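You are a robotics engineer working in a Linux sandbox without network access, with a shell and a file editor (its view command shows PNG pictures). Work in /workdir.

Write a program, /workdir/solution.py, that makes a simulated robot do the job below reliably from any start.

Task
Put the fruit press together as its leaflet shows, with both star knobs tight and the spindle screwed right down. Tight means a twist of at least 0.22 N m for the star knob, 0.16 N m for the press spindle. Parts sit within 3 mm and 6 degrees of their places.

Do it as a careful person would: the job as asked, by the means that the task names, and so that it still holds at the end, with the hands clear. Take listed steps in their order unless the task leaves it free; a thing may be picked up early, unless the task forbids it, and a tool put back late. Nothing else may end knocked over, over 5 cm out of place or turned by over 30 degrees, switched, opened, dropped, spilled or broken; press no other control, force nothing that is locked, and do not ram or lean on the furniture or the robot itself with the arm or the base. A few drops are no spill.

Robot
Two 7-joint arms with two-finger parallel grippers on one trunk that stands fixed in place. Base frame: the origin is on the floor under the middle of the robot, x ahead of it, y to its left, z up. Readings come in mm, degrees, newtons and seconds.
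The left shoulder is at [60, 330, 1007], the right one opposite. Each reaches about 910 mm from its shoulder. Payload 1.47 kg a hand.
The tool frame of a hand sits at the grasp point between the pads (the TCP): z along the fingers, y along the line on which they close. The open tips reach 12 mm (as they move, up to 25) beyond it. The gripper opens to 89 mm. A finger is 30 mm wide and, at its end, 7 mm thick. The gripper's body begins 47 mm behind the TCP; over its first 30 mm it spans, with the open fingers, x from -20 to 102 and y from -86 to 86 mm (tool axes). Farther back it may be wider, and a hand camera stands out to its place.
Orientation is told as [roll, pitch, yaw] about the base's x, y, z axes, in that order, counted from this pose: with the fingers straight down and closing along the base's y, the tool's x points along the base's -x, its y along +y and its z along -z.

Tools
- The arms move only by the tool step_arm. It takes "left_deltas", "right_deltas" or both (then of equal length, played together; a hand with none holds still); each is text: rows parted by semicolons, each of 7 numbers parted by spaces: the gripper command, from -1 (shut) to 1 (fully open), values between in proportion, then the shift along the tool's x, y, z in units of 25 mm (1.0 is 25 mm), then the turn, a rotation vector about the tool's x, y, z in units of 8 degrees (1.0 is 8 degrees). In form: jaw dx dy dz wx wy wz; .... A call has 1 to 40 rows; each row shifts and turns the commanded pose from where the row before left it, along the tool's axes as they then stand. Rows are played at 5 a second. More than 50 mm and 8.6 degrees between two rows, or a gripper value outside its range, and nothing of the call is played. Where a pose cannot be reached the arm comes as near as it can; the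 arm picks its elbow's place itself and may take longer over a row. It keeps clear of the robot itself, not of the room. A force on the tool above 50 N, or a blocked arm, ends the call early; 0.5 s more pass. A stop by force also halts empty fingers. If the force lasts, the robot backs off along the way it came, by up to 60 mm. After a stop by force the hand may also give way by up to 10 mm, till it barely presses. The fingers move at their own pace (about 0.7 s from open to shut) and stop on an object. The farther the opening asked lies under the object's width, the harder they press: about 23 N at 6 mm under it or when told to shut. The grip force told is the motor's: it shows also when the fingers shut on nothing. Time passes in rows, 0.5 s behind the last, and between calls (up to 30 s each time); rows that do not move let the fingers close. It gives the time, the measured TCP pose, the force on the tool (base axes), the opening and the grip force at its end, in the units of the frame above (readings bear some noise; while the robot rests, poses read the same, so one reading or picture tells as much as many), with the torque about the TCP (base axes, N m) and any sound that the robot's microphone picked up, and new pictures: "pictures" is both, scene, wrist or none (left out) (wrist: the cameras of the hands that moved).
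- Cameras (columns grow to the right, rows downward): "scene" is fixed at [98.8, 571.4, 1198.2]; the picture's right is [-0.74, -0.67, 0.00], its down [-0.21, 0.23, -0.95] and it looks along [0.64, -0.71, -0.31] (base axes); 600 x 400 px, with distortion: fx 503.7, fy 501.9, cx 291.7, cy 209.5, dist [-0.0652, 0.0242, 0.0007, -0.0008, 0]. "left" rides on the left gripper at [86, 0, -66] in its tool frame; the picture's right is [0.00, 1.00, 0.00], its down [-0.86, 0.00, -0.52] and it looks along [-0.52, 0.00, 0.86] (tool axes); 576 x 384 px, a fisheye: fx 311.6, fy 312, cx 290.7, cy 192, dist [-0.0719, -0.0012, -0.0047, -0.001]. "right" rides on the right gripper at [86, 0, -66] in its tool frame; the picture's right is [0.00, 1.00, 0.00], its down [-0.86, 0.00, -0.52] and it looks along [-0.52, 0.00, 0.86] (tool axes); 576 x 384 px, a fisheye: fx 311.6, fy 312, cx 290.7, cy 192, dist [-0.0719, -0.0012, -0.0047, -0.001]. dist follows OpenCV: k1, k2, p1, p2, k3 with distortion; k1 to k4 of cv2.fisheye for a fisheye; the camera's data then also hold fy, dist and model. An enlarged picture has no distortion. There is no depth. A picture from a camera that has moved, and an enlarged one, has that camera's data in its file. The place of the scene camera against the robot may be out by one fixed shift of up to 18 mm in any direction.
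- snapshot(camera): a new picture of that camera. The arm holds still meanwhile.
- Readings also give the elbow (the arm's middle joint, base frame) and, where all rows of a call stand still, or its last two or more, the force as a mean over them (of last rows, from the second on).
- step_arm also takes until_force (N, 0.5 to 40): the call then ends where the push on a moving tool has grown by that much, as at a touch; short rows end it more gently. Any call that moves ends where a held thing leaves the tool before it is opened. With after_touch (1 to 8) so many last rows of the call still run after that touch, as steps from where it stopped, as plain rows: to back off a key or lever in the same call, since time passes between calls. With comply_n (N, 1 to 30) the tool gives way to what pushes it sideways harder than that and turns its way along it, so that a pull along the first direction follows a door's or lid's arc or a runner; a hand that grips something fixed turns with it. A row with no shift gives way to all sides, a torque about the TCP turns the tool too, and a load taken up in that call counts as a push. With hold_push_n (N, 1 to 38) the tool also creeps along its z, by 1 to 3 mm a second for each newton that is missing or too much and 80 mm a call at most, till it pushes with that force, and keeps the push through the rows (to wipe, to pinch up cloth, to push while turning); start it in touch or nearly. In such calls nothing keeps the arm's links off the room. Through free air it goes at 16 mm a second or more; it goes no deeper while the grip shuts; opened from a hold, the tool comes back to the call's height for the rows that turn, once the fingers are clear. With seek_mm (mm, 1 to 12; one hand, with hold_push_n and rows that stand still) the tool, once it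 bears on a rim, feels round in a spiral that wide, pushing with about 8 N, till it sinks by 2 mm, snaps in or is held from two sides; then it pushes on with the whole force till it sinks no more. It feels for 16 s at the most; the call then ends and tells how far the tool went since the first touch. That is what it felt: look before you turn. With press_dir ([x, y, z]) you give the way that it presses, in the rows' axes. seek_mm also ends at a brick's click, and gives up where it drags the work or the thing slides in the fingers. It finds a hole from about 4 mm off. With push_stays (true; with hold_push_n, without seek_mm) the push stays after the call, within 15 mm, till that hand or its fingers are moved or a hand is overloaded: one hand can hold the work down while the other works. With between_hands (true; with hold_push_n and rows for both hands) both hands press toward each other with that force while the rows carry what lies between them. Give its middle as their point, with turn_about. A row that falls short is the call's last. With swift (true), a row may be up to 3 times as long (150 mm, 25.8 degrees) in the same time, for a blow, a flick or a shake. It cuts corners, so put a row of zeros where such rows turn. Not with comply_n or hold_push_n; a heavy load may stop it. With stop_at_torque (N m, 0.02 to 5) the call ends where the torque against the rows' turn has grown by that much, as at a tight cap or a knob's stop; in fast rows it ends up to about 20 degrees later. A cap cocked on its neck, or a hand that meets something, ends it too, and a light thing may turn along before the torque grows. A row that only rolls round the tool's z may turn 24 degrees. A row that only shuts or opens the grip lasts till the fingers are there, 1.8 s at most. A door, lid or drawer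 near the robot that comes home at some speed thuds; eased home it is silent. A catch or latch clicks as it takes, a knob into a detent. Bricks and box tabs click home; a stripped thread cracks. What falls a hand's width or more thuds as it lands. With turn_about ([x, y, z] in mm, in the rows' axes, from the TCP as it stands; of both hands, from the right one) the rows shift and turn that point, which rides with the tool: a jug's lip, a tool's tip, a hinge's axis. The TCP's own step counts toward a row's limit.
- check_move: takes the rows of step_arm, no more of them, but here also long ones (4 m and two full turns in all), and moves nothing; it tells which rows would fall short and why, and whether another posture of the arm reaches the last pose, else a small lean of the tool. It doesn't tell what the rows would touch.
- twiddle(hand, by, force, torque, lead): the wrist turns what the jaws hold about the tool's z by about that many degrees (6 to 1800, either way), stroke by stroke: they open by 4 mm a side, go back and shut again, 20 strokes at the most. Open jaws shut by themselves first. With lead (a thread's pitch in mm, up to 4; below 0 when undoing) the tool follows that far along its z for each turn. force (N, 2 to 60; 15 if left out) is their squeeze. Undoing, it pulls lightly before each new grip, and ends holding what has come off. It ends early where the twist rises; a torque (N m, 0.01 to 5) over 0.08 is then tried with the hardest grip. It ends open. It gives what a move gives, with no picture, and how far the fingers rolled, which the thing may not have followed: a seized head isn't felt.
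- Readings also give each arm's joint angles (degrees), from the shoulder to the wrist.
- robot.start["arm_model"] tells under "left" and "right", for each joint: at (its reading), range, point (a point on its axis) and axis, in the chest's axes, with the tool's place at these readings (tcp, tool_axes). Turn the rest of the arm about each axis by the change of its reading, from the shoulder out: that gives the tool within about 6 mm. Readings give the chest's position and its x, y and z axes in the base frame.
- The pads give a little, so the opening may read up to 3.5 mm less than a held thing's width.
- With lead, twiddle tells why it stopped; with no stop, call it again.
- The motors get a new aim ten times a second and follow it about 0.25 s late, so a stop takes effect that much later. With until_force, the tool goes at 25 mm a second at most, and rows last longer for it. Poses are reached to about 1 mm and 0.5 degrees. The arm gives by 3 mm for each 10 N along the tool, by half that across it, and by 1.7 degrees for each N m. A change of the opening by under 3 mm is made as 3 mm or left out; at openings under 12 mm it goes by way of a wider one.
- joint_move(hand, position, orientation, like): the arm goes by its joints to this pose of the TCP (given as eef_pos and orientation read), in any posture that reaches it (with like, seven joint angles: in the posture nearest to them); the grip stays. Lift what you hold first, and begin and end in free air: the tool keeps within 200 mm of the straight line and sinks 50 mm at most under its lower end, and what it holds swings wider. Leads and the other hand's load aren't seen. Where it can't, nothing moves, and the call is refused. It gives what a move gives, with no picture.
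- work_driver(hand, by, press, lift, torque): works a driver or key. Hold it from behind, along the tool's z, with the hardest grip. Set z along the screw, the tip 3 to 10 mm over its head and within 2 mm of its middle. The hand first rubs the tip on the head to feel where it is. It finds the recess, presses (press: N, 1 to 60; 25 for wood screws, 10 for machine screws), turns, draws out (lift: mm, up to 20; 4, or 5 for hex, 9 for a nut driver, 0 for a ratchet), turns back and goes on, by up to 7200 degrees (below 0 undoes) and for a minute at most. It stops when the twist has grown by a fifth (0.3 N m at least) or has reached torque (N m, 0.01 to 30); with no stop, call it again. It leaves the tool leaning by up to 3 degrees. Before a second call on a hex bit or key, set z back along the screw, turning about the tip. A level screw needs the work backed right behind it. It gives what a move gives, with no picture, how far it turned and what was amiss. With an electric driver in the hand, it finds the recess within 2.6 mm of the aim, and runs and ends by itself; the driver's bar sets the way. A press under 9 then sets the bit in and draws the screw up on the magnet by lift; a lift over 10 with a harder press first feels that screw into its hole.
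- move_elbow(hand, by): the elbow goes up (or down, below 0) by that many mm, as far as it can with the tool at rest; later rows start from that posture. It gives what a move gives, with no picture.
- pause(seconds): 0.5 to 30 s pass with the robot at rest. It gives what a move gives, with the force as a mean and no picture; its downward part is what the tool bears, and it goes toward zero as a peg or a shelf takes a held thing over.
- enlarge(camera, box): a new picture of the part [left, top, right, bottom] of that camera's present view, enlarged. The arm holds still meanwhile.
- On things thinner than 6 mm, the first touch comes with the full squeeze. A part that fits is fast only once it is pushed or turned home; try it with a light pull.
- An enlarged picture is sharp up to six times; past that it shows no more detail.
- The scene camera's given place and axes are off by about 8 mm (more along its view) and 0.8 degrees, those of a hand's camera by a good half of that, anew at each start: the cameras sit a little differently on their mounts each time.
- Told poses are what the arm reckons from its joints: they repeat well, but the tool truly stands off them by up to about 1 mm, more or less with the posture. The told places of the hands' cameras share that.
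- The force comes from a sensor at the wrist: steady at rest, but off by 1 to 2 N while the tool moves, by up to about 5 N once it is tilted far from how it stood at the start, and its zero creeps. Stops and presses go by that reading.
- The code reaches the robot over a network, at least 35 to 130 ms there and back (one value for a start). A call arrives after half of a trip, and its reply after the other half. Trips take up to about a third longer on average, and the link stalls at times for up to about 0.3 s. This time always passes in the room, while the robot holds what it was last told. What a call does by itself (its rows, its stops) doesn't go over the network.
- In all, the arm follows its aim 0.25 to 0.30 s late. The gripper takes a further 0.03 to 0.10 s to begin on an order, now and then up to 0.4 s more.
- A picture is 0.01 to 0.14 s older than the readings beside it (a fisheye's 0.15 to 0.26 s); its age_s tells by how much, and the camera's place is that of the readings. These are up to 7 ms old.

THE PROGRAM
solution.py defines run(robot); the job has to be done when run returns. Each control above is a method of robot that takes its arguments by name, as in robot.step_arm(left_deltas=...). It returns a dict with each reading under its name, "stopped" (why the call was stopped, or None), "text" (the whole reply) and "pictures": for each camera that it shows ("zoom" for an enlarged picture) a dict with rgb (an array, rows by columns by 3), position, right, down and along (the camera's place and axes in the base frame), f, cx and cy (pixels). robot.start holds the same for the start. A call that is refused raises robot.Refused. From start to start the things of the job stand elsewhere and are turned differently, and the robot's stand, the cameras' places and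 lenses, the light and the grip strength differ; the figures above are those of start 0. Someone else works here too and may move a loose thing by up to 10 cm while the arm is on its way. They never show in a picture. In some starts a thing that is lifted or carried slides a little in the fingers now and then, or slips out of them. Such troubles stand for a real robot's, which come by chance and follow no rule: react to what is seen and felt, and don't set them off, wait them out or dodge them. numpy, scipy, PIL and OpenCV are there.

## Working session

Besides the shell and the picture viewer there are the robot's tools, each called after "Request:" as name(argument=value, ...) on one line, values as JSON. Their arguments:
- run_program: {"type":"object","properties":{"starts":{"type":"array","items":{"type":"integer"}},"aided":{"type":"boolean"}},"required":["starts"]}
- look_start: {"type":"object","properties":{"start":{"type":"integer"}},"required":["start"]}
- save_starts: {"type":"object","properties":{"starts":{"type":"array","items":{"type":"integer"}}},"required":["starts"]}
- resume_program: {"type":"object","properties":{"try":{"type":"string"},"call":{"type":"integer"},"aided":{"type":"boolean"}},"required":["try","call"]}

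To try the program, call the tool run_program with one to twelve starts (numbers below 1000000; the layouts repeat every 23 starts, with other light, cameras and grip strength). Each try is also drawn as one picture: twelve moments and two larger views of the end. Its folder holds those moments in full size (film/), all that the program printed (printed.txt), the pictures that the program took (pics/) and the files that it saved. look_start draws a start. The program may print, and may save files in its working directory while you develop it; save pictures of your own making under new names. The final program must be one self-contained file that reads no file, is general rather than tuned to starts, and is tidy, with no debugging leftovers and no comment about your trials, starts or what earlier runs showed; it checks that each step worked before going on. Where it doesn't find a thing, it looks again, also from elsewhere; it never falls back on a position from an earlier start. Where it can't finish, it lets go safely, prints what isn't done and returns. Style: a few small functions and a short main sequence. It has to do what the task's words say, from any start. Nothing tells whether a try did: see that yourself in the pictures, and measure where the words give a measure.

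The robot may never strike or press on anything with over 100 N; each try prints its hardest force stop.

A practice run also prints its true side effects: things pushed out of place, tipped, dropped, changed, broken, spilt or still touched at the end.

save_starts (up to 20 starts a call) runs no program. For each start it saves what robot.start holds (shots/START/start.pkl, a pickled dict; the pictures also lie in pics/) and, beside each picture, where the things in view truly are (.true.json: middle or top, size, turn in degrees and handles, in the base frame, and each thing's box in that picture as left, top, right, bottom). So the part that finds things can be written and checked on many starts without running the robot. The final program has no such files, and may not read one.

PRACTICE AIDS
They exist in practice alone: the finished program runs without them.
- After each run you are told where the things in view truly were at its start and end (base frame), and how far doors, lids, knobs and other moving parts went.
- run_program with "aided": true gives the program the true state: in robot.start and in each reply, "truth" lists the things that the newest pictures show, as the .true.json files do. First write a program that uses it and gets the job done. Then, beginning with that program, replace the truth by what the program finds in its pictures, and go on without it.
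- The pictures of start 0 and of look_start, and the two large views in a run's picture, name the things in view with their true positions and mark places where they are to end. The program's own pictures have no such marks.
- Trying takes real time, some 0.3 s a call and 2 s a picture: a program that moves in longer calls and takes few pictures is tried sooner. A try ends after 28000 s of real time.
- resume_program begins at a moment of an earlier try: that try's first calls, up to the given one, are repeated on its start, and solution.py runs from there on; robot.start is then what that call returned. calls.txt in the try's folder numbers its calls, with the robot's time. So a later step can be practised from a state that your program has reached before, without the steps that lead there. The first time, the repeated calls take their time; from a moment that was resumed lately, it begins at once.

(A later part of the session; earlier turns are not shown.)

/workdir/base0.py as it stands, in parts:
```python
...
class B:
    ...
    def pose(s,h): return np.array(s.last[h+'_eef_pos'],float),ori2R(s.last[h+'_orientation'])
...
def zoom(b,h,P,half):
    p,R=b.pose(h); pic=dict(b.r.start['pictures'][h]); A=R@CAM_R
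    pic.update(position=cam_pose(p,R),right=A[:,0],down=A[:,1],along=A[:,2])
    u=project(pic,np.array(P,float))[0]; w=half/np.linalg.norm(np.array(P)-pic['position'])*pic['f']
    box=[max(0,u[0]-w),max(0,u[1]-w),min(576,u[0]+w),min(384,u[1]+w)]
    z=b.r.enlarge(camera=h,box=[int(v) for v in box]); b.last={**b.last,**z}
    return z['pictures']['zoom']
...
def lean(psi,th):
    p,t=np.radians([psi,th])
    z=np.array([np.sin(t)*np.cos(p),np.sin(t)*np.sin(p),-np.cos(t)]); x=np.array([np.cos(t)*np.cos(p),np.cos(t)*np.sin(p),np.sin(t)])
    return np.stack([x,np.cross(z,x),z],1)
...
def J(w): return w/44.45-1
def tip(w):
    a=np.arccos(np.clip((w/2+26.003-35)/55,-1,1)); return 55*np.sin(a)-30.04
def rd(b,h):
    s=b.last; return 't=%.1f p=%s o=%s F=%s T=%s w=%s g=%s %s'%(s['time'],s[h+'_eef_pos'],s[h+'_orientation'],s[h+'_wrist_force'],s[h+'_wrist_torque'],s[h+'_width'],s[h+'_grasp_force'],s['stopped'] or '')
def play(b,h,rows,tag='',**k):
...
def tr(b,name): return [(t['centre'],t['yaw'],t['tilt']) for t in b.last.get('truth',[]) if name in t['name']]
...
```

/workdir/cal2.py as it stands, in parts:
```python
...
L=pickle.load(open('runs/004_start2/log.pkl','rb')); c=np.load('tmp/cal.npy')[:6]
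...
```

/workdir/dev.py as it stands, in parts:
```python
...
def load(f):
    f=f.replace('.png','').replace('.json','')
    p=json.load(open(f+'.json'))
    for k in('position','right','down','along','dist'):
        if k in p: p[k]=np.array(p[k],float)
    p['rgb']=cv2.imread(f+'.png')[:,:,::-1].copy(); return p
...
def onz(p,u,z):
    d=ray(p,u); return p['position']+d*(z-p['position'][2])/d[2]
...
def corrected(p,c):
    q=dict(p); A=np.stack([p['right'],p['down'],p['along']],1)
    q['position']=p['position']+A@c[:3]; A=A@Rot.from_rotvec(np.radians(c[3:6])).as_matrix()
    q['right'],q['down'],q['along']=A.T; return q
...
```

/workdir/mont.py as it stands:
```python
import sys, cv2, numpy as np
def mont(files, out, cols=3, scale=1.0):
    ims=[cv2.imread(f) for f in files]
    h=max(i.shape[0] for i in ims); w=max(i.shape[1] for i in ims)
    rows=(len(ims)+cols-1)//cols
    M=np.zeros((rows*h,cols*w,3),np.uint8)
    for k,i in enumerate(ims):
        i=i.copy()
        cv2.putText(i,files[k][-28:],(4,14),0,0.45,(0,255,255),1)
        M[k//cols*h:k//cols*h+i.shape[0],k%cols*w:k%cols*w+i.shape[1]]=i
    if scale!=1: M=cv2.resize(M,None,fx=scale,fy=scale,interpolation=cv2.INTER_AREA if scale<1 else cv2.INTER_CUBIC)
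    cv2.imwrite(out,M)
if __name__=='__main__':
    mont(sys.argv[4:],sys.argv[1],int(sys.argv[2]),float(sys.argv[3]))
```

Request:
run_program(starts=[2], aided=true)

```text
start 2: the program ran to its end; ended at 68 s after 51 calls; force stops 0; side effects: none; picture: runs/005_start2/film.png
truly, at the start (base frame, mm): basket stave middle [634.0, 300.0, 796.0], turned -90.0 degrees; basket stave middle [634.0, 262.0, 796.0], turned -90.0 degrees; basket stave middle [634.0, 224.0, 796.0], turned -90.0 degrees; basket stave middle [634.0, 186.0, 796.0], turned -90.0 degrees; basket stave middle [634.0, 148.0, 796.0], turned -90.0 degrees; basket stave middle [634.0, 110.0, 796.0], turned -90.0 degrees; basket stave middle [706.0, 300.0, 796.0], turned -90.0 degrees; basket stave middle [706.0, 262.0, 796.0], turned -90.0 degrees; basket stave middle [706.0, 224.0, 796.0], turned -90.0 degrees; basket stave middle [706.0, 186.0, 796.0], turned -90.0 degrees; basket stave middle [706.0, 148.0, 796.0], turned -90.0 degrees; basket stave middle [706.0, 110.0, 796.0], turned -90.0 degrees; basket hoop middle [786.0, -358.0, 749.0], turned 160.0 degrees; pressing plate middle [884.0, 251.0, 782.0], turned -135.0 degrees; press crossbeam middle [545.0, -54.0, 754.0], turned -98.0 degrees; spacer sleeve middle [523.0, 122.0, 770.0], turned 20.0 degrees
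truly, at the end (base frame, mm): basket stave middle [634.0, 300.0, 796.0], turned -90.0 degrees; basket stave middle [634.0, 262.0, 796.0], turned -90.0 degrees; basket stave middle [634.0, 224.0, 796.0], turned -90.0 degrees; basket stave middle [634.0, 186.0, 796.0], turned -90.0 degrees; basket stave middle [587.0, 28.0, 762.0], turned -137.0 degrees; basket stave middle [665.0, -100.0, 817.0], turned -90.0 degrees; basket stave middle [706.0, 300.0, 796.0], turned -90.0 degrees; basket stave middle [706.0, 262.0, 796.0], turned -90.0 degrees; basket stave middle [706.0, 224.0, 796.0], turned -90.0 degrees; basket stave middle [706.0, 186.0, 796.0], turned -90.0 degrees; basket stave middle [706.0, 148.0, 796.0], turned -90.0 degrees; basket stave middle [706.0, 110.0, 796.0], turned -90.0 degrees; basket hoop middle [786.0, -358.0, 749.0], turned 160.0 degrees; pressing plate middle [884.0, 251.0, 782.0], turned -135.0 degrees; press crossbeam middle [545.0, -54.0, 754.0], turned -98.0 degrees; spacer sleeve middle [523.0, 122.0, 770.0], turned 20.0 degrees
0.05] w=10.1 g=27.7 
[([634.0, 300.0, 796.0], -90.0, 0), ([634.0, 262.0, 796.0], -90.0, 0), ([634.0, 224.0, 796.0], -90.0, 0), ([634.0, 186.0, 796.0], -90.0, 0), ([634.0, 148.0, 796.0], -90.0, 0), ([665.0, -99.0, 817.0], -90.0, 1), ([706.0, 300.0, 796.0], -90.0, 0), ([706.0, 262.0, 796.0], -90.0, 0), ([706.0, 224.0, 796.0], -90.0, 0), ([706.0, 186.0, 796.0], -90.0, 0), ([706.0, 148.0, 796.0], -90.0, 0), ([706.0, 110.0, 796.0], -90.0, 0)]
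grip t=41.4 p=[665.0, -108.5, 873.6] o=[0.0, 30.6, -90.3] F=[0.2, 0.3, 0.3] T=[-0.07, 0.03, 0.01] w=16.1 g=0.0 
up t=43.0 p=[663.7, -108.7, 926.2] o=[0.0, 29.9, -89.9] F=[0.1, 0.3, 0.5] T=[-0.08, 0.01, 0.0] w=16.1 g=0.0 
[([664.0, -100.0, 817.0], -90.0, 0)]
pre t=47.2 p=[635.5, 138.3, 914.2] o=[0.0, 30.2, -90.1] F=[0.2, 0.3, 0.4] T=[-0.07, 0.04, 0.02] w=25.9 g=0.1 
[634.         138.59271436 913.49004912]
at t=51.3 p=[633.8, 139.5, 853.8] o=[0.0, 30.2, -90.1] F=[0.1, 0.4, 0.3] T=[-0.07, 0.02, 0.01] w=25.9 g=0.0 
grip t=52.5 p=[633.8, 139.4, 853.9] o=[0.1, 30.2, -90.1] F=[0.3, 0.5, 0.5] T=[-0.1, 0.04, 0.03] w=10.1 g=28.0 
lift t=53.7 p=[633.5, 138.5, 873.8] o=[-0.3, 30.0, -89.9] F=[0.1, 0.4, 0.1] T=[-0.07, 0.02, 0.01] w=10.1 g=27.5 
lift t=54.8 p=[634.3, 138.6, 923.8] o=[0.0, 29.6, -90.2] F=[0.2, 0.4, 0.1] T=[-0.08, 0.03, 0.02] w=10.1 g=27.4 
over t=59.1 p=[682.1, -159.0, 928.1] o=[0.2, 29.9, -179.8] F=[0.2, 0.1, 0.3] T=[0.0, 0.03, 0.01] w=0.0 g=22.2 stopped in row 3 (right hand): the held thing left the tool; the commanded pose is now the measured one heard: thud stopped in row 3 (right hand): the held thing left the tool; the commanded pose is now the measured one
[ 714.29271436 -158.6         893.49004912]
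down t=63.7 p=[713.9, -159.4, 888.3] o=[0.0, 30.3, -179.9] F=[0.0, 0.0, 0.4] T=[0.0, 0.03, 0.01] w=0.0 g=22.1 
[([634.0, 300.0, 796.0], -90.0, 0), ([634.0, 262.0, 796.0], -90.0, 0), ([634.0, 224.0, 796.0], -90.0, 0), ([634.0, 186.0, 796.0], -90.0, 0), ([587.0, 28.0, 762.0], -137.0, 73), ([665.0, -100.0, 817.0], -90.0, 0), ([706.0, 300.0, 796.0], -90.0, 0), ([706.0, 262.0, 796.0], -90.0, 0), ([706.0, 224.0, 796.0], -90.0, 0), ([706.0, 186.0, 796.0], -90.0, 0), ([706.0, 148.0, 796.0], -90.0, 0), ([706.0, 110.0, 796.0], -90.0, 0)]
grip t=64.9 p=[713.9, -159.4, 888.3] o=[-0.1, 30.3, -179.9] F=[0.0, -0.1, 0.3] T=[0.01, 0.03, 0.02] w=16.1 g=0.2 
up t=66.5 p=[713.5, -158.1, 933.5] o=[0.2, 30.0, -179.7] F=[0.1, 0.0, 0.1] T=[0.0, 0.02, 0.01] w=16.1 g=0.1 
[([587.0, 28.0, 762.0], -137.0, 73), ([665.0, -100.0, 817.0], -90.0, 0)]
```

```bash
cd /workdir; d=$(ls -d runs/* | tail -1); cut -c1-230 $d/printed.txt | head -42; python3 mont.py tmp/m.png 3 0.8 $d/pics/*zoom.png
```

```text
  jm left 3.7s 2.9 [419.9, 499.6, 1079.8] [0.0, 29.9, 180.0] [-22.8, -36.3, -7.6, 140.6, 13.1, 49.9, -36.2] [-63.9, 285.0, 1274.0] None
  jm right 3.3s 5.8 [560.0, -100.0, 1000.0] [0.0, 30.0, -140.0] [24.2, -3.0, -1.1, 126.0, 17.2, 29.2, -29.9] [94.2, -316.2, 1302.1] None
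pre t=8.1 p=[634.2, 100.8, 913.1] o=[-0.3, 30.0, -90.0] F=[0.0, 0.2, 0.2] T=[-0.05, 0.0, 0.01] w=25.7 g=0.1 
[634.         100.59271436 913.49004912]
zero t=8.9 p=[634.2, 100.6, 913.4] o=[-0.3, 30.0, -90.0] F=[0.2, 0.4, 0.3] T=[-0.08, 0.03, 0.02] w=25.7 g=0.0 
zero t=9.7 p=[634.2, 100.6, 913.4] o=[-0.3, 30.0, -90.0] F=[0.2, 0.5, 0.4] T=[-0.1, 0.03, 0.02] w=25.7 g=0.0 
zero t=10.5 p=[634.2, 100.6, 913.4] o=[-0.3, 30.0, -90.0] F=[0.1, 0.6, 0.5] T=[-0.12, 0.01, 0.01] w=25.7 g=0.0 
small [0.5, 0, 0] t=11.4 p=[634.2, 100.6, 913.4] o=[-0.3, 30.0, -90.0] F=[0.1, 0.4, 0.3] T=[-0.08, 0.01, 0.01] w=25.7 g=0.0 
small [0.5, 0, 0] t=12.4 p=[635.1, 101.1, 913.3] o=[-0.3, 30.0, -90.0] F=[0.0, 0.4, 0.2] T=[-0.06, 0.0, 0.0] w=25.7 g=0.1 
small [0, 0.5, 0] t=13.4 p=[635.1, 101.1, 913.3] o=[-0.3, 30.0, -90.0] F=[0.1, 0.4, 0.1] T=[-0.05, 0.01, 0.0] w=25.7 g=0.1 
small [0, -1, 0] t=14.4 p=[634.7, 99.6, 913.4] o=[-0.3, 30.0, -90.0] F=[0.0, 0.4, 0.3] T=[-0.08, 0.01, 0.0] w=25.7 g=0.0 
small [0, 0, 0.5] t=15.4 p=[634.8, 99.6, 913.4] o=[-0.3, 30.0, -90.0] F=[0.1, 0.3, 0.2] T=[-0.06, 0.01, 0.0] w=25.7 g=0.1 
at t=18.6 p=[634.6, 100.8, 853.2] o=[0.4, 29.8, -89.6] F=[0.1, 0.3, 0.3] T=[-0.06, 0.02, 0.01] w=25.7 g=0.0 
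grip t=19.8 p=[634.6, 100.7, 853.2] o=[0.4, 29.8, -90.1] F=[0.3, 0.4, 0.4] T=[-0.08, 0.05, 0.02] w=10.1 g=27.6 
lift t=21.1 p=[633.6, 100.8, 873.9] o=[-0.1, 30.2, -89.9] F=[0.2, 0.4, 0.1] T=[-0.08, 0.02, 0.0] w=10.1 g=27.8 
lift t=22.3 p=[634.3, 100.1, 923.9] o=[0.0, 30.2, -89.9] F=[0.2, 0.4, 0.3] T=[-0.09, 0.04, 0.01] w=10.1 g=28.0 
over t=26.1 p=[665.1, -108.5, 901.1] o=[0.0, 29.9, -90.0] F=[0.0, 0.2, 0.1] T=[-0.06, 0.0, 0.0] w=10.1 g=27.8 
[ 664.7        -109.00728564  893.49004912]
down0 t=27.6 p=[664.2, -109.4, 893.8] o=[0.0, 29.9, -90.0] F=[0.2, 0.3, 0.2] T=[-0.07, 0.03, 0.02] w=10.1 g=27.7 
down3 t=28.8 p=[664.7, -109.5, 890.4] o=[0.0, 29.9, -90.0] F=[0.1, 0.5, 0.3] T=[-0.1, 0.02, 0.01] w=10.1 g=27.9 
down6 t=29.8 p=[664.8, -108.9, 888.4] o=[0.1, 29.8, -90.0] F=[0.8, -0.2, 0.7] T=[-0.17, -0.05, 0.01] w=10.1 g=27.3 
down9 t=30.9 p=[664.9, -109.0, 884.0] o=[-0.1, 29.9, -90.1] F=[0.9, -1.1, 0.4] T=[-0.21, -0.08, -0.01] w=10.1 g=28.3 
down12 t=31.9 p=[664.7, -109.6, 880.9] o=[0.0, 30.2, -90.1] F=[0.0, -2.1, 0.4] T=[-0.34, 0.05, 0.02] w=10.1 g=27.6 
down15 t=32.9 p=[665.3, -109.3, 879.6] o=[0.1, 30.1, -90.1] F=[-0.1, -2.7, 1.1] T=[-0.34, 0.03, 0.01] w=10.1 g=27.5 
down18 t=34.1 p=[664.7, -108.5, 875.3] o=[0.1, 29.8, -89.7] F=[0.9, -2.0, 1.1] T=[-0.27, -0.06, -0.02] w=10.1 g=27.6 
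down20 t=35.1 p=[664.6, -108.9, 873.9] o=[0.0, 29.9, -89.9] F=[1.1, -2.2, 1.7] T=[-0.25, -0.07, -0.01] w=10.1 g=28.4 
down22 t=36.0 p=[664.8, -108.9, 873.9] o=[-0.1, 29.9, -89.9] F=[0.0, -2.5, 4.7] T=[-0.26, 0.05, 0.01] w=10.1 g=28.3 
down24 t=37.2 p=[665.4, -108.6, 873.4] o=[0.2, 30.6, -90.2] F=[-1.6, -2.8, 11.3] T=[-0.22, 0.19, 0.05] w=10.1 g=27.7 
zero t=38.3 p=[665.5, -108.6, 873.4] o=[0.2, 30.6, -90.2] F=[-1.3, -2.8, 11.3] T=[-0.21, 0.19, 0.05] w=10.1 g=27.3 
zero t=39.3 p=[665.5, -108.6, 873.4] o=[0.3, 30.6, -90.2] F=[-1.2, -2.8, 11.3] T=[-0.2, 0.17, 0.05] w=10.1 g=27.7 
[([634.0, 300.0, 796.0], -90.0, 0), ([634.0, 262.0, 796.0], -90.0, 0), ([634.0, 224.0, 796.0], -90.0, 0), ([634.0, 186.0, 796.0], -90.0, 0), ([634.0, 148.0, 796.0], -90.0, 0), ([665.0, -99.0, 817.0], -90.0, 1), ([706.0, 300.0, 796
grip t=41.4 p=[665.0, -108.5, 873.6] o=[0.0, 30.6, -90.3] F=[0.2, 0.3, 0.3] T=[-0.07, 0.03, 0.01] w=16.1 g=0.0 
up t=43.0 p=[663.7, -108.7, 926.2] o=[0.0, 29.9, -89.9] F=[0.1, 0.3, 0.5] T=[-0.08, 0.01, 0.0] w=16.1 g=0.0 
[([664.0, -100.0, 817.0], -90.0, 0)]
pre t=47.2 p=[635.5, 138.3, 914.2] o=[0.0, 30.2, -90.1] F=[0.2, 0.3, 0.4] T=[-0.07, 0.04, 0.02] w=25.9 g=0.1 
[634.         138.59271436 913.49004912]
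at t=51.3 p=[633.8, 139.5, 853.8] o=[0.0, 30.2, -90.1] F=[0.1, 0.4, 0.3] T=[-0.07, 0.02, 0.01] w=25.9 g=0.0 
grip t=52.5 p=[633.8, 139.4, 853.9] o=[0.1, 30.2, -90.1] F=[0.3, 0.5, 0.5] T=[-0.1, 0.04, 0.03] w=10.1 g=28.0 
lift t=53.7 p=[633.5, 138.5, 873.8] o=[-0.3, 30.0, -89.9] F=[0.1, 0.4, 0.1] T=[-0.07, 0.02, 0.01] w=10.1 g=27.5 
lift t=54.8 p=[634.3, 138.6, 923.8] o=[0.0, 29.6, -90.2] F=[0.2, 0.4, 0.1] T=[-0.08, 0.03, 0.02] w=10.1 g=27.4 
over t=59.1 p=[682.1, -159.0, 928.1] o=[0.2, 29.9, -179.8] F=[0.2, 0.1, 0.3] T=[0.0, 0.03, 0.01] w=0.0 g=22.2 stopped in row 3 (right hand): the held thing left the tool; the commanded pose is now the measured one heard: thud stop
[ 714.29271436 -158.6         893.49004912]
```

View /workdir/tmp/m.png

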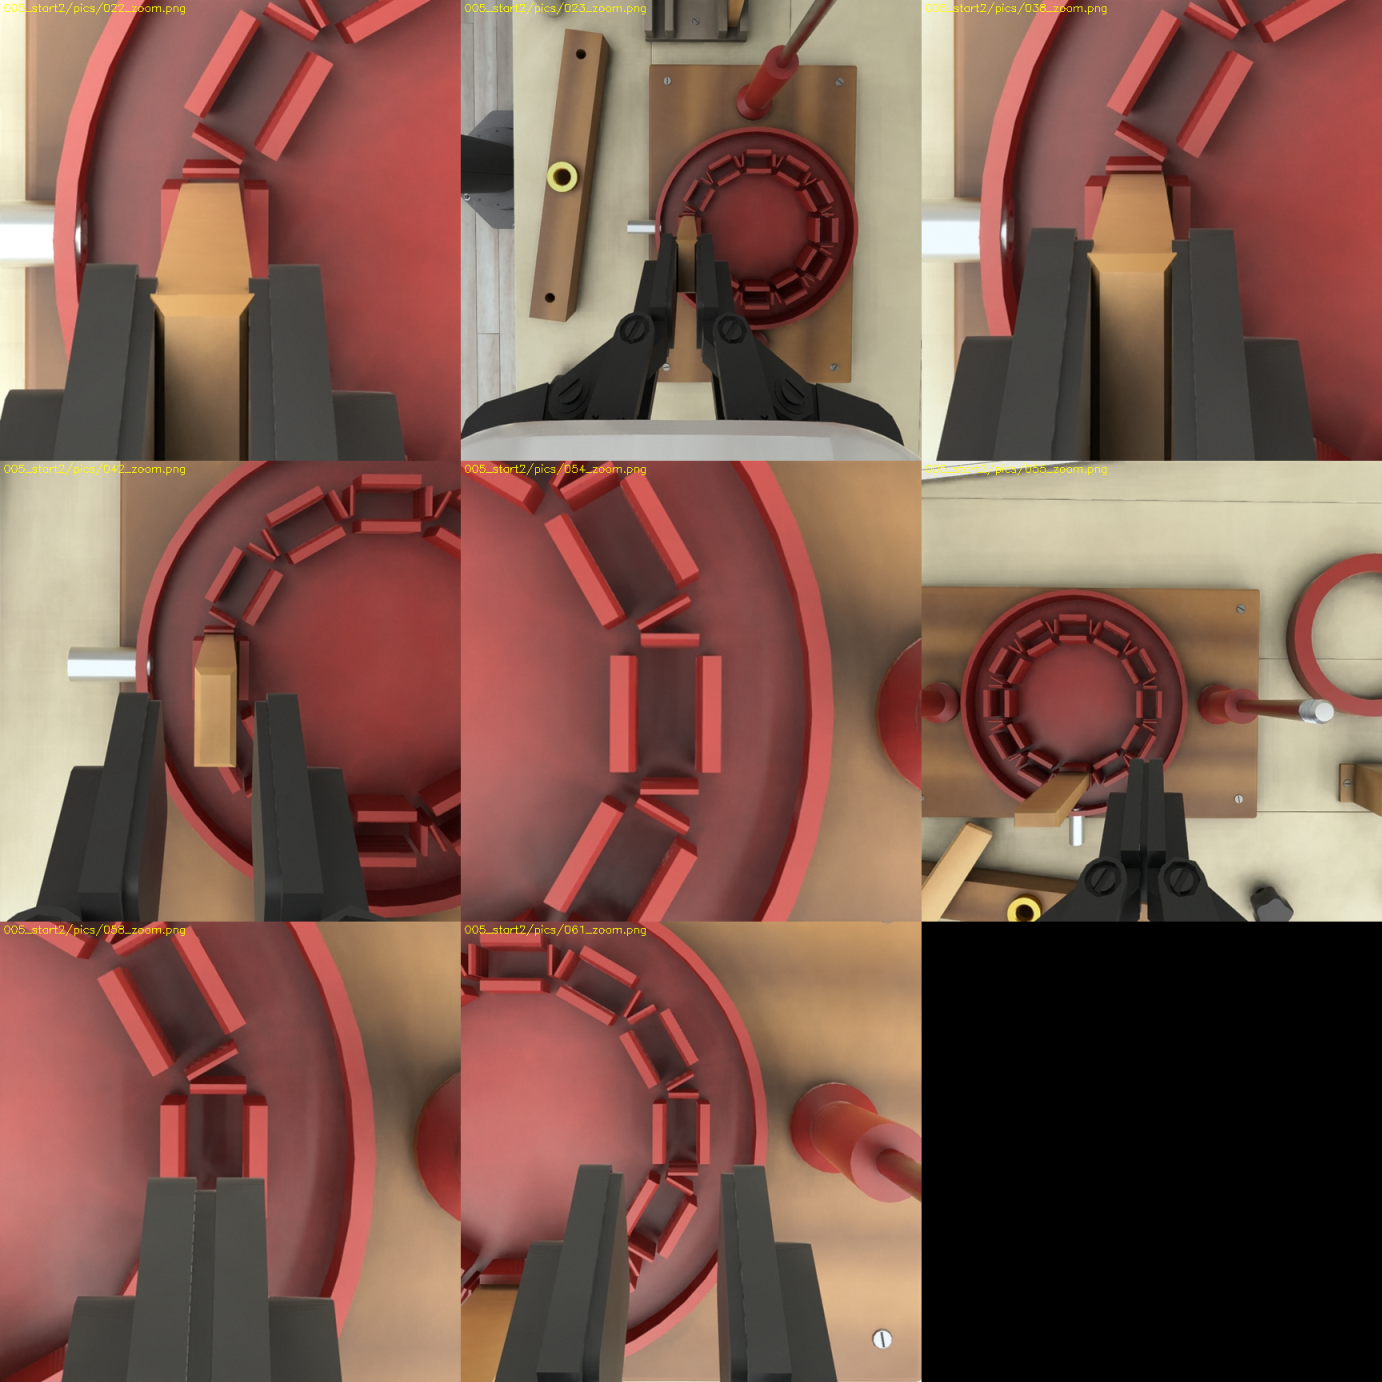

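```bash
cd /workdir; tail -14 runs/005_start2/calls.txt; ls runs/005_start2/film; python3 mont.py tmp/m.png 2 0.8 runs/005_start2/film/{09,10}*.png
```

```text
38 51.3 s step_arm
39 52.5 s step_arm
40 53.7 s step_arm
41 54.8 s step_arm
42 58.0 s step_arm
43 59.1 s step_arm
44 59.2 s enlarge
45 59.3 s enlarge
46 63.7 s step_arm
47 63.7 s enlarge
48 64.9 s step_arm
49 66.5 s step_arm
50 66.6 s enlarge
51 68.0 s step_arm
00_0s.png
01_6s.png
02_11s.png
03_19s.png
04_24s.png
05_30s.png
06_41s.png
07_47s.png
08_52s.png
09_58s.png
10_64s.png
11_68s.png
```

View /workdir/tmp/m.png

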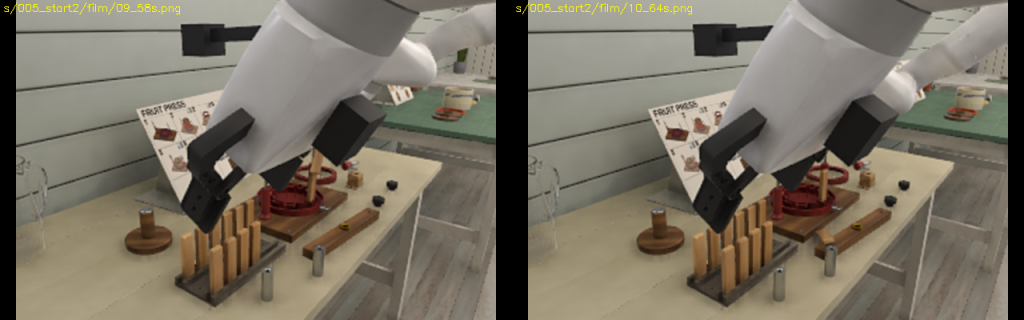

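```bash
cd /workdir; cat > base1.py <<'E'
class A:
    def __init__(s,b,h): s.b=b; s.h=h; s.sync(); s.w=b.last[h+'_width'] if b.last[h+'_grasp_force']<5 else 0
    def sync(s): s.p,s.R=s.b.pose(s.h)
    def play(s,poses,tag=None,**k):
        rows=[];p,R=s.p,s.R
        for q,Q in poses:
            rows.append([max(-1,min(1,J(s.w))),*(R.T@(q-p)/25),*(Rot.from_matrix(R.T@Q).as_rotvec(degrees=True)/8)]); p,R=q,Q
        r=play(s.b,s.h,rows,tag,**k); s.p,s.R=p,R
        if r['stopped']:
            s.sync()
            if tag is None: print('STOP',rd(s.b,s.h))
        if 'hold_push_n' in k: s.sync()
        return r
    def go(s,p,R=None,step=45,settle=1,tag=None,w=None,**k):
        p=np.array(p,float); R=s.R if R is None else R
        if w is not None: s.w=w
        rv=Rot.from_matrix(s.R.T@R).as_rotvec(); n=int(max(1,np.ceil(np.linalg.norm(p-s.p)/step),np.ceil(np.degrees(np.linalg.norm(rv))/8.4)))
        return s.play([(s.p+(p-s.p)*(i+1)/n,s.R@Rot.from_rotvec(rv*(i+1)/n).as_matrix()) for i in range(n)]+[(p,R)]*settle,tag,**k)
    def grip(s,w,tag='grip'): s.w=w; return s.play([(s.p,s.R)],tag)
    def jm(s,p,R,like=[0,0,0,110,0,60,0]): jm(s.b,s.h,p,R,like); s.sync()
    def turn(s,c,deg,dz=0,step=8,tag=None,**k):
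        n=int(np.ceil(abs(deg)/step)); c=np.array(c,float); ps=[]
        for i in range(1,n+1):
            Q=Rot.from_euler('z',deg*i/n,degrees=True).as_matrix(); ps.append((c+Q@(s.p-c)+Z*dz*i/n,Q@s.R))
        return s.play(ps,tag,**k)
    def shot(s,P,half): shot(s.b,s.h,P,half,'x')
V=lambda *a:np.array(a,float)
E
python3 - <<'E'
import sys; sys.path.insert(0,'/workdir')
from cal2 import *
p=corrected(load('runs/002_start2/pics/000_right'),c)
print(onz(p,(1583-1152,182),800),onz(p,(1629-1152,200),800))
p=load('runs/002_start2/pics/000_left');k=1800/1706
print(onz(p,(202*k,166*k),800),onz(p,(286*k,188*k),800))
p=corrected(L[7]['pic'],c); print(onz(p,(332,809-576),763))
p=corrected(L[8]['pic'],c)
E
```

```text
[521.24 123.25 800.  ] [559.94 247.46 800.  ]
[509.18 123.18 800.  ] [546.79 244.83 800.  ]
[ 547.74 -410.68  763.  ]
```

```bash
cd /workdir; cat base0.py base1.py > solution.py; cat >> solution.py <<'E'
def run(robot):
    b=B(robot); Lf=A(b,'left'); Rt=A(b,'right')
    C=V(725,-99.5,0)
    Rt.jm([450,-400,1050],lean(0,30)); Lf.jm([560,300,1000],lean(0,30))
    a=Lf; R=lean(0,30); top=V(634,300,846)
    p=top+[8,0,-6]-tip(24)*R[:,2]
    a.go(p+40*Z,R,w=29,tag='pre'); a.go(p,step=10,until_force=6,tag='at'); a.grip(0); a.go(p+110*Z,tag='up')
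    q=p-top+C+[-60,0,867]
    a.go([560,0,980]); a.go(q+40*Z); a.shot(C+[-60,0,800],40); a.go(q+13*Z,step=5,until_force=5,tag='in'); a.grip(30); a.go(q+80*Z,tag='out'); a.shot(C+[-60,0,800],60); print(tr(b,'stave')[0])
    for a,s,psi,rod,psi2 in((Lf,V(523,122,800),-20,C+[0,118,932],-25),(Rt,V(560.5,246.5,800),50,C+[0,-118,932],10)):
        R=lean(psi,30); p=s-14*Z-(tip(22)-14)*R[:,2]
        a.go([450,a.p[1],1020]); a.go(p+[-50,0,120],R,w=45); a.go(p+60*Z); a.shot(s,40); a.go(p,step=10,until_force=6,tag='at'); a.grip(0); a.go(p+V(-30,0,200),tag='up')
        R2=lean(psi2,30); q=rod+60*Z+R2@R.T@(p-s)
        a.go(q+[-120,0,15],R2); a.go(q+10*Z,tag='over'); a.shot(rod,30)
        a.go(q-15*Z,step=3,until_force=4,tag='on')
        if b.last['stopped']:
            a.play([(a.p,a.R)]*5,tag='seek',hold_push_n=6,seek_mm=4,press_dir=list(R2.T@-Z))
        a.go(V(*a.p[:2],q[2]-96),step=5,until_force=8,tag='down'); a.grip(40); a.go(a.p+[-60,0,60]); a.go([450,400*np.sign(psi*-1),1050],lean(0,30))
    a=Rt; s=V(545,-54,751); R=lean(82,30); p=s+3*Z-(tip(36)-8)*R[:,2]-30*V(.139,.99,0)
    a.go(p+120*Z,R,w=55); a.go(p+40*Z); a.go(p,step=10,until_force=6,tag='at'); a.grip(0); a.go(p+210*Z,tag='up')
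    R2=lean(90,30); q=C+943*Z+R2@R.T@(p-s)
    a.go(q+[-100,0,12],R2); a.go(q+8*Z,tag='over'); a.shot(C+[0,118,932],40); a.shot(C+[0,0,932],200); print(tr(b,'beam'))
    a.go(q-36*Z,step=3,until_force=6,tag='down'); print(q, tr(b,'beam'))
    a.shot(C+[0,118,932],40)
E
```

```text
(no output)
```

Request:
run_program(starts=[2], aided=true)

```text
start 2: the program ran to its end; ended at 92 s after 54 calls; force stops 0; side effects: press beam is still touched; picture: runs/006_start2/film.png
truly, at the start (base frame, mm): basket stave middle [634.0, 300.0, 796.0], turned -90.0 degrees; basket stave middle [634.0, 262.0, 796.0], turned -90.0 degrees; basket stave middle [634.0, 224.0, 796.0], turned -90.0 degrees; basket stave middle [634.0, 186.0, 796.0], turned -90.0 degrees; basket stave middle [634.0, 148.0, 796.0], turned -90.0 degrees; basket stave middle [634.0, 110.0, 796.0], turned -90.0 degrees; basket stave middle [706.0, 300.0, 796.0], turned -90.0 degrees; basket stave middle [706.0, 262.0, 796.0], turned -90.0 degrees; basket stave middle [706.0, 224.0, 796.0], turned -90.0 degrees; basket stave middle [706.0, 186.0, 796.0], turned -90.0 degrees; basket stave middle [706.0, 148.0, 796.0], turned -90.0 degrees; basket stave middle [706.0, 110.0, 796.0], turned -90.0 degrees; basket hoop middle [786.0, -358.0, 749.0], turned 160.0 degrees; pressing plate middle [884.0, 251.0, 782.0], turned -135.0 degrees; press crossbeam middle [545.0, -54.0, 754.0], turned -98.0 degrees; spacer sleeve middle [523.0, 122.0, 770.0], turned 20.0 degrees
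truly, at the end (base frame, mm): basket stave middle [665.0, -100.0, 817.0], turned -90.0 degrees; basket stave middle [634.0, 262.0, 796.0], turned -90.0 degrees; basket stave middle [634.0, 224.0, 796.0], turned -90.0 degrees; basket stave middle [634.0, 186.0, 796.0], turned -90.0 degrees; basket stave middle [634.0, 148.0, 796.0], turned -90.0 degrees; basket stave middle [634.0, 110.0, 796.0], turned -90.0 degrees; basket stave middle [706.0, 300.0, 796.0], turned -90.0 degrees; basket stave middle [706.0, 262.0, 796.0], turned -90.0 degrees; basket stave middle [706.0, 224.0, 796.0], turned -90.0 degrees; basket stave middle [706.0, 186.0, 796.0], turned -90.0 degrees; basket stave middle [706.0, 148.0, 796.0], turned -90.0 degrees; basket stave middle [706.0, 110.0, 796.0], turned -90.0 degrees; basket hoop middle [786.0, -358.0, 749.0], turned 160.0 degrees; pressing plate middle [884.0, 251.0, 782.0], turned -135.0 degrees; press crossbeam middle [723.0, -100.0, 945.0], turned -90.0 degrees; spacer sleeve middle [724.0, 18.0, 870.0], turned 14.0 degrees
 -0.4, 0.8] T=[0.08, 0.1, 0.02] w=44.9 g=0.0 
grip t=30.4 p=[518.0, 123.5, 796.2] o=[0.1, 29.9, 160.0] F=[0.2, -0.4, 0.8] T=[0.07, 0.11, 0.02] w=21.1 g=27.8 
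up t=32.1 p=[487.0, 123.8, 996.0] o=[0.1, 30.0, 160.0] F=[0.4, -0.5, -0.1] T=[0.07, 0.08, 0.02] w=21.1 g=27.7 
over t=35.1 p=[720.3, 19.6, 998.3] o=[-0.1, 30.2, 154.6] F=[0.4, -0.8, -0.1] T=[0.1, 0.08, 0.05] w=21.1 g=27.9 
on t=37.8 p=[719.9, 19.8, 973.1] o=[-0.1, 30.1, 154.6] F=[0.6, -0.1, 0.1] T=[0.04, 0.1, 0.0] w=21.1 g=27.7 
down t=41.9 p=[720.0, 19.9, 896.2] o=[-0.1, 30.3, 154.7] F=[1.2, 0.3, 4.6] T=[0.05, 0.15, 0.0] w=21.1 g=28.1 
grip t=43.8 p=[719.9, 19.9, 896.0] o=[-0.1, 30.1, 154.7] F=[0.2, -0.1, 0.5] T=[0.04, 0.06, 0.0] w=40.3 g=0.1 
at t=58.5 p=[554.4, 241.8, 791.8] o=[0.2, 29.8, -129.8] F=[0.2, 0.4, 0.2] T=[-0.07, 0.05, 0.0] w=45.1 g=0.1 
grip t=59.9 p=[554.6, 241.7, 792.3] o=[0.2, 29.9, -129.8] F=[0.1, 0.6, 0.4] T=[-0.08, 0.03, -0.01] w=21.6 g=27.9 
up t=61.6 p=[524.7, 242.4, 992.8] o=[0.1, 29.8, -129.9] F=[0.1, 0.4, 0.0] T=[-0.09, 0.05, -0.01] w=21.6 g=27.9 
over t=66.3 p=[718.3, -218.1, 995.8] o=[0.2, 29.9, -169.8] F=[0.0, 0.0, -0.4] T=[0.0, 0.01, 0.01] w=21.6 g=27.9 
on t=69.0 p=[718.0, -218.2, 970.9] o=[0.2, 29.9, -169.7] F=[0.2, -0.1, -0.5] T=[0.0, 0.03, 0.02] w=21.6 g=28.5 
down t=73.1 p=[718.4, -218.6, 892.3] o=[0.2, 29.9, -169.7] F=[-0.3, 0.0, 2.8] T=[-0.02, 0.06, 0.02] w=21.6 g=27.4 
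grip t=74.1 p=[717.9, -218.9, 890.4] o=[0.2, 30.0, -169.7] F=[0.0, -0.2, 0.1] T=[0.02, 0.01, 0.02] w=39.6 g=0.0 
at t=84.0 p=[537.0, -92.1, 767.0] o=[-0.1, 29.8, -97.9] F=[0.1, 0.2, 0.4] T=[-0.06, 0.01, 0.01] w=54.7 g=0.1 
grip t=85.7 p=[537.5, -92.4, 769.1] o=[0.3, 29.9, -97.9] F=[1.2, 0.1, 3.3] T=[0.2, 0.06, 0.05] w=36.0 g=28.0 
up t=87.4 p=[537.4, -92.0, 977.2] o=[-0.2, 29.6, -98.1] F=[0.1, 0.3, -1.6] T=[-0.14, 0.02, 0.0] w=36.0 g=27.7 
over t=90.3 p=[722.5, -137.6, 966.9] o=[0.0, 29.8, -89.8] F=[-0.1, 0.4, -1.3] T=[-0.17, -0.01, -0.01] w=36.0 g=27.8 
[([722.0, -99.0, 952.0], -90.0, 0)]
down t=92.2 p=[723.4, -137.9, 959.7] o=[0.4, 30.0, -89.5] F=[0.5, 0.3, -1.8] T=[-0.15, -0.01, 0.04] w=36.0 g=28.2 stopped in row 6 (right hand): the force on the tool changed by as much as was asked; the commanded pose now lies on the row's line, as far along as the tool got stopped in row 6 (right hand): the force on the tool changed by as much as was asked; the commanded pose now lies on the row's line, as far along as the tool got
[ 725.00402325 -137.60038455  960.04532312] [([723.0, -100.0, 945.0], -90.0, 1)]
```

```bash
cd /workdir; d=$(ls -d runs/* | tail -1); cut -c1-330 $d/printed.txt | head -14; tail -3 $d/calls.txt; python3 mont.py tmp/m.png 5 0.55 $d/pics/*zoom.png
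```

```text
  jm right 4.0s 3.2 [450.5, -400.0, 1050.2] [-0.3, 30.1, 179.7] [-12.5, -38.0, -0.3, 147.7, 9.6, 41.2, -18.0] [-75.9, -300.1, 1269.9] None
  jm left 4.2s 6.8 [559.9, 299.8, 999.7] [-0.1, 29.9, -179.9] [24.6, -13.8, -20.4, 136.8, -14.8, 26.9, 15.0] [47.9, 356.0, 1303.0] None
pre t=8.2 p=[629.8, 299.9, 902.0] o=[0.1, 30.3, 179.8] F=[0.4, -0.4, 0.8] T=[0.06, 0.11, 0.02] w=28.8 g=0.1 
at t=10.6 p=[629.6, 300.2, 862.5] o=[0.1, 30.3, 179.8] F=[0.7, -0.5, 1.8] T=[0.07, 0.12, 0.06] w=28.8 g=0.0 
grip t=11.6 p=[629.7, 299.9, 862.6] o=[0.2, 30.4, 179.8] F=[0.9, -0.4, 3.2] T=[0.04, 0.15, 0.04] w=24.0 g=28.2 
up t=12.9 p=[629.6, 300.4, 971.8] o=[0.1, 30.3, 179.8] F=[0.2, -0.5, 0.6] T=[0.06, 0.09, 0.03] w=24.0 g=28.1 
in t=18.8 p=[659.5, -100.1, 896.9] o=[0.1, 30.2, 179.9] F=[1.1, -0.5, 0.6] T=[0.07, 0.2, 0.05] w=24.0 g=27.9 
grip t=19.7 p=[659.5, -100.2, 897.0] o=[0.2, 30.2, 179.9] F=[1.2, -0.6, 0.8] T=[0.08, 0.21, 0.04] w=30.0 g=0.0 
out t=20.9 p=[659.7, -100.0, 963.9] o=[0.2, 30.3, 179.9] F=[0.8, -0.5, 0.9] T=[0.07, 0.16, 0.03] w=30.0 g=0.0 
([665.0, -100.0, 817.0], -90.0, 0)
at t=29.2 p=[518.1, 123.5, 796.2] o=[0.1, 29.9, 160.0] F=[0.3, -0.4, 0.8] T=[0.08, 0.1, 0.02] w=44.9 g=0.0 
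grip t=30.4 p=[518.0, 123.5, 796.2] o=[0.1, 29.9, 160.0] F=[0.2, -0.4, 0.8] T=[0.07, 0.11, 0.02] w=21.1 g=27.8 
up t=32.1 p=[487.0, 123.8, 996.0] o=[0.1, 30.0, 160.0] F=[0.4, -0.5, -0.1] T=[0.07, 0.08, 0.02] w=21.1 g=27.7 
over t=35.1 p=[720.3, 19.6, 998.3] o=[-0.1, 30.2, 154.6] F=[0.4, -0.8, -0.1] T=[0.1, 0.08, 0.05] w=21.1 g=27.9 
52 90.5 s enlarge
53 92.2 s step_arm
54 92.3 s enlarge
```

View /workdir/tmp/m.png

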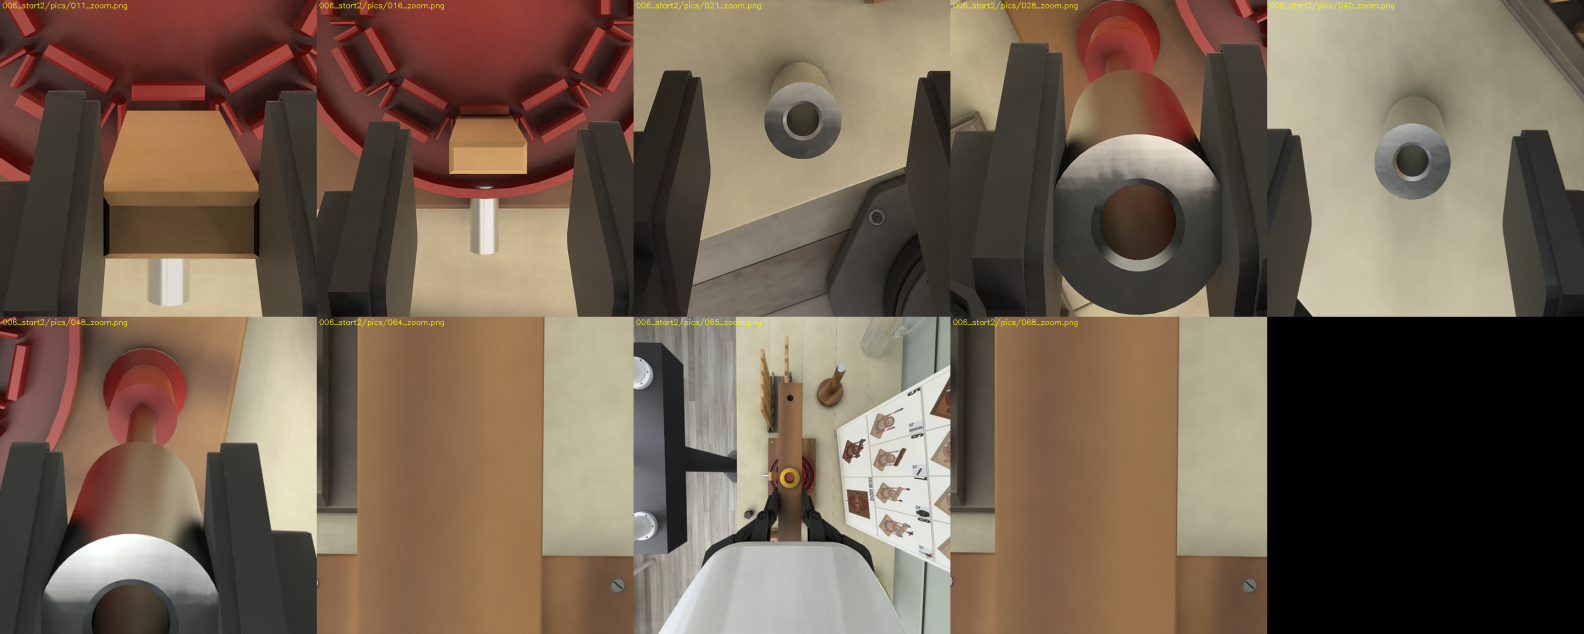

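```bash
cd /workdir; sed -i "s#pic=dict(b.r.start\['pictures'\]\[h\])#pic=dict(pickle.load(open('/workdir/shots/2/start.pkl','rb'))['pictures'][h])#" base0.py
sed -i "s#    extra=\[l for l in .*#    extra=[l for l in b.last['text'].split('\\\\n') if not l.startswith(('time','left_','right_','chest','left joints','right joints','stopped in'))]#; s#s\['stopped'\] or '')#(s['stopped'] or '')[:150])#" base0.py
python3 - <<'E'
s=open('/workdir/base1.py').read()
s=s.replace("    def grip(s,w","""    def fine(s,p,R=None,tag='fine',**k):
        R=s.R if R is None else R
        s.sync(); s.go(p,R,**k)
        for i in range(3):
            q,Q=s.b.pose(s.h)
            if np.linalg.norm(q-p)<.6 and Rot.from_matrix(Q.T@R).magnitude()<.005: break
            s.p=s.p+.7*(q-s.p); s.R=s.R@Rot.from_rotvec(.7*Rot.from_matrix(s.R.T@Q).as_rotvec()).as_matrix(); s.go(p,R)
        print(tag,i,rd(s.b,s.h),np.round(p,1))
    def grip(s,w""")
open('/workdir/base1.py','w').write(s)
E
cat base0.py base1.py > solution.py; cat >> solution.py <<'E'
def run(robot):
    b=B(robot); Lf=A(b,'left'); Rt=A(b,'right')
    C=V(725,-99.5,0)
    a=Rt; R2=lean(90,30); q=V(725.2,-137.6,960)
    a.fine(q+5*Z,R2); print(tr(b,'beam'))
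    a.go(q-34*Z,step=3,until_force=6,tag='down'); print(tr(b,'beam'))
    if b.last['stopped'] and a.p[2]>950:
        a.play([(a.p,a.R)]*5,tag='seek',hold_push_n=6,seek_mm=4,press_dir=list(R2.T@-Z)); print(tr(b,'beam'))
        a.go(V(*a.p[:2],926),step=3,until_force=8,tag='down'); print(tr(b,'beam'))
    a.grip(50); a.go(a.p+[0,0,50]); print(tr(b,'beam')); a.go([600,-350,1000],lean(0,25))
    s=V(547.7,-410.7,766); R=lean(-2,25); p=s-11*Z-(tip(33))*R[:,2]
    a.go(p+60*Z,R,w=48); a.fine(p+30*Z); a.shot(s,30); a.go(p,step=10,until_force=6,tag='at'); a.grip(0); a.go(p+30*Z); a.shot(s+30*Z,30); a.go(p+220*Z,tag='up')
    off=R.T@(s-a.b.pose('right')[0]+220*Z); rod=C+[0,-118,932]
    R2=lean(10+36,25); q=rod+26*Z-R2@off
    a.go(q+20*Z,R2); a.fine(q+4*Z); a.shot(rod,30)
    a.go(q-12*Z,step=2,until_force=3,tag='on'); print(q); a.shot(rod,30)
    for i in range(4):
        a.turn(rod,-18,dz=-.1,tag='turn')
E
```

```text
(no output)
```

Request:
resume_program(try="006_start2", call=53, aided=true)

```text
start 2: the program ran to its end; ended at 130 s after 28 calls; force stops 0; side effects: press knob is still touched; picture: runs/007_start2/film.png
truly, at the start (base frame, mm): basket stave middle [634.0, 300.0, 796.0], turned -90.0 degrees; basket stave middle [634.0, 262.0, 796.0], turned -90.0 degrees; basket stave middle [634.0, 224.0, 796.0], turned -90.0 degrees; basket stave middle [634.0, 186.0, 796.0], turned -90.0 degrees; basket stave middle [634.0, 148.0, 796.0], turned -90.0 degrees; basket stave middle [634.0, 110.0, 796.0], turned -90.0 degrees; basket stave middle [706.0, 300.0, 796.0], turned -90.0 degrees; basket stave middle [706.0, 262.0, 796.0], turned -90.0 degrees; basket stave middle [706.0, 224.0, 796.0], turned -90.0 degrees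; basket stave middle [706.0, 186.0, 796.0], turned -90.0 degrees; basket stave middle [706.0, 148.0, 796.0], turned -90.0 degrees; basket stave middle [706.0, 110.0, 796.0], turned -90.0 degrees; basket hoop middle [786.0, -358.0, 749.0], turned 160.0 degrees; pressing plate middle [884.0, 251.0, 782.0], turned -135.0 degrees; press crossbeam middle [545.0, -54.0, 754.0], turned -98.0 degrees; spacer sleeve middle [523.0, 122.0, 770.0], turned 20.0 degrees
truly, at the end (base frame, mm): basket stave middle [665.0, -100.0, 817.0], turned -90.0 degrees; basket stave middle [634.0, 262.0, 796.0], turned -90.0 degrees; basket stave middle [634.0, 224.0, 796.0], turned -90.0 degrees; basket stave middle [634.0, 186.0, 796.0], turned -90.0 degrees; basket stave middle [634.0, 148.0, 796.0], turned -90.0 degrees; basket stave middle [634.0, 110.0, 796.0], turned -90.0 degrees; basket stave middle [706.0, 300.0, 796.0], turned -90.0 degrees; basket stave middle [706.0, 262.0, 796.0], turned -90.0 degrees; basket stave middle [706.0, 224.0, 796.0], turned -90.0 degrees; basket stave middle [706.0, 186.0, 796.0], turned -90.0 degrees; basket stave middle [706.0, 148.0, 796.0], turned -90.0 degrees; basket stave middle [706.0, 110.0, 796.0], turned -90.0 degrees; basket hoop middle [786.0, -358.0, 749.0], turned 160.0 degrees; pressing plate middle [884.0, 251.0, 782.0], turned -135.0 degrees; press crossbeam middle [725.0, -101.0, 914.0], turned -90.0 degrees; spacer sleeve middle [725.0, 18.0, 870.0], turned 14.0 degrees
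1 t=94.1 p=[725.2, -137.4, 964.5] o=[-0.1, 30.0, -90.0] F=[0.1, 0.5, -1.6] T=[-0.18, 0.01, 0.01] w=36.0 g=27.3  [ 725.2 -137.6  965. ]
[([725.0, -99.0, 950.0], -90.0, 1)]
down t=96.2 p=[725.1, -137.4, 951.0] o=[-0.1, 29.8, -90.0] F=[0.5, -0.5, 0.1] T=[0.04, 0.02, -0.02] w=36.0 g=27.7 stopped in row 8 (right hand): the force on the tool changed by as much as was asked; the commanded pose now lies on the row's line, as far along as t
[([725.0, -99.0, 936.0], -90.0, 0)]
seek t=101.7 p=[725.2, -138.9, 929.1] o=[0.0, 30.1, -89.7] F=[-0.1, 0.2, 0.3] T=[-0.03, 0.01, 0.01] w=36.0 g=27.8 stopped in row 5 (right hand): it sank and bears again, or is held from two sides; the commanded pose is now the measured one the right tool went since the first touch: [0.5, -1.5, -22.1]
[([725.0, -101.0, 914.0], -90.0, 0)]
down t=102.9 p=[725.2, -138.9, 929.1] o=[0.0, 30.1, -89.7] F=[-1.6, -0.1, 4.2] T=[-0.13, 0.07, 0.0] w=36.0 g=27.8 
[([725.0, -101.0, 914.0], -90.0, 0)]
grip t=104.7 p=[725.2, -138.9, 929.1] o=[0.0, 30.1, -89.7] F=[0.1, 0.4, 0.4] T=[-0.1, 0.01, 0.01] w=49.7 g=0.0 
[([725.0, -101.0, 914.0], -90.0, 0)]
fine 0 t=111.7 p=[537.1, -410.2, 807.4] o=[0.3, 25.0, 178.2] F=[0.1, -0.1, 0.3] T=[0.0, 0.04, 0.01] w=49.7 g=0.1  [ 537.4 -410.3  807.2]
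at t=113.7 p=[537.6, -410.1, 777.2] o=[0.3, 25.0, 178.2] F=[0.2, 0.1, 0.4] T=[-0.02, 0.06, 0.0] w=49.7 g=0.1 
grip t=114.9 p=[537.3, -409.4, 777.3] o=[0.0, 25.3, 178.0] F=[0.1, -0.1, 0.5] T=[0.0, 0.05, 0.01] w=32.9 g=27.5 
up t=117.7 p=[536.8, -409.7, 997.6] o=[0.1, 25.0, 178.0] F=[0.2, 0.3, 0.2] T=[-0.04, 0.06, -0.01] w=32.9 g=27.8 
fine 2 t=123.9 p=[716.7, -224.7, 974.4] o=[-0.3, 25.2, -134.0] F=[0.1, 0.2, 0.0] T=[-0.06, 0.03, -0.01] w=32.4 g=28.2  [ 717.  -224.9  973.6]
on t=125.4 p=[718.1, -224.5, 968.6] o=[-0.2, 25.2, -134.0] F=[0.2, 0.5, 0.8] T=[-0.09, -0.02, -0.01] w=32.4 g=27.3 stopped in row 5 (right hand): the force on the tool changed by as much as was asked; the commanded pose now lies on the row's line, as far along as t
[ 716.96333157 -224.93114799  969.6       ]
turn t=126.7 p=[716.0, -221.9, 968.6] o=[-0.1, 25.2, -152.0] F=[3.3, 1.0, -0.2] T=[-0.02, 0.03, -0.02] w=32.4 g=28.5 
turn t=127.9 p=[715.0, -218.5, 968.6] o=[-0.2, 25.2, -170.2] F=[3.9, 1.3, 0.0] T=[0.05, 0.03, 0.03] w=32.4 g=27.9 
turn t=129.1 p=[715.0, -215.3, 968.6] o=[-0.2, 25.2, 172.0] F=[3.1, 0.9, -0.3] T=[0.17, -0.06, 0.04] w=32.4 g=27.8 
turn t=130.3 p=[715.8, -212.0, 968.4] o=[-0.4, 25.2, 153.6] F=[3.3, 1.4, 1.3] T=[0.07, 0.04, 0.06] w=32.4 g=27.5
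```

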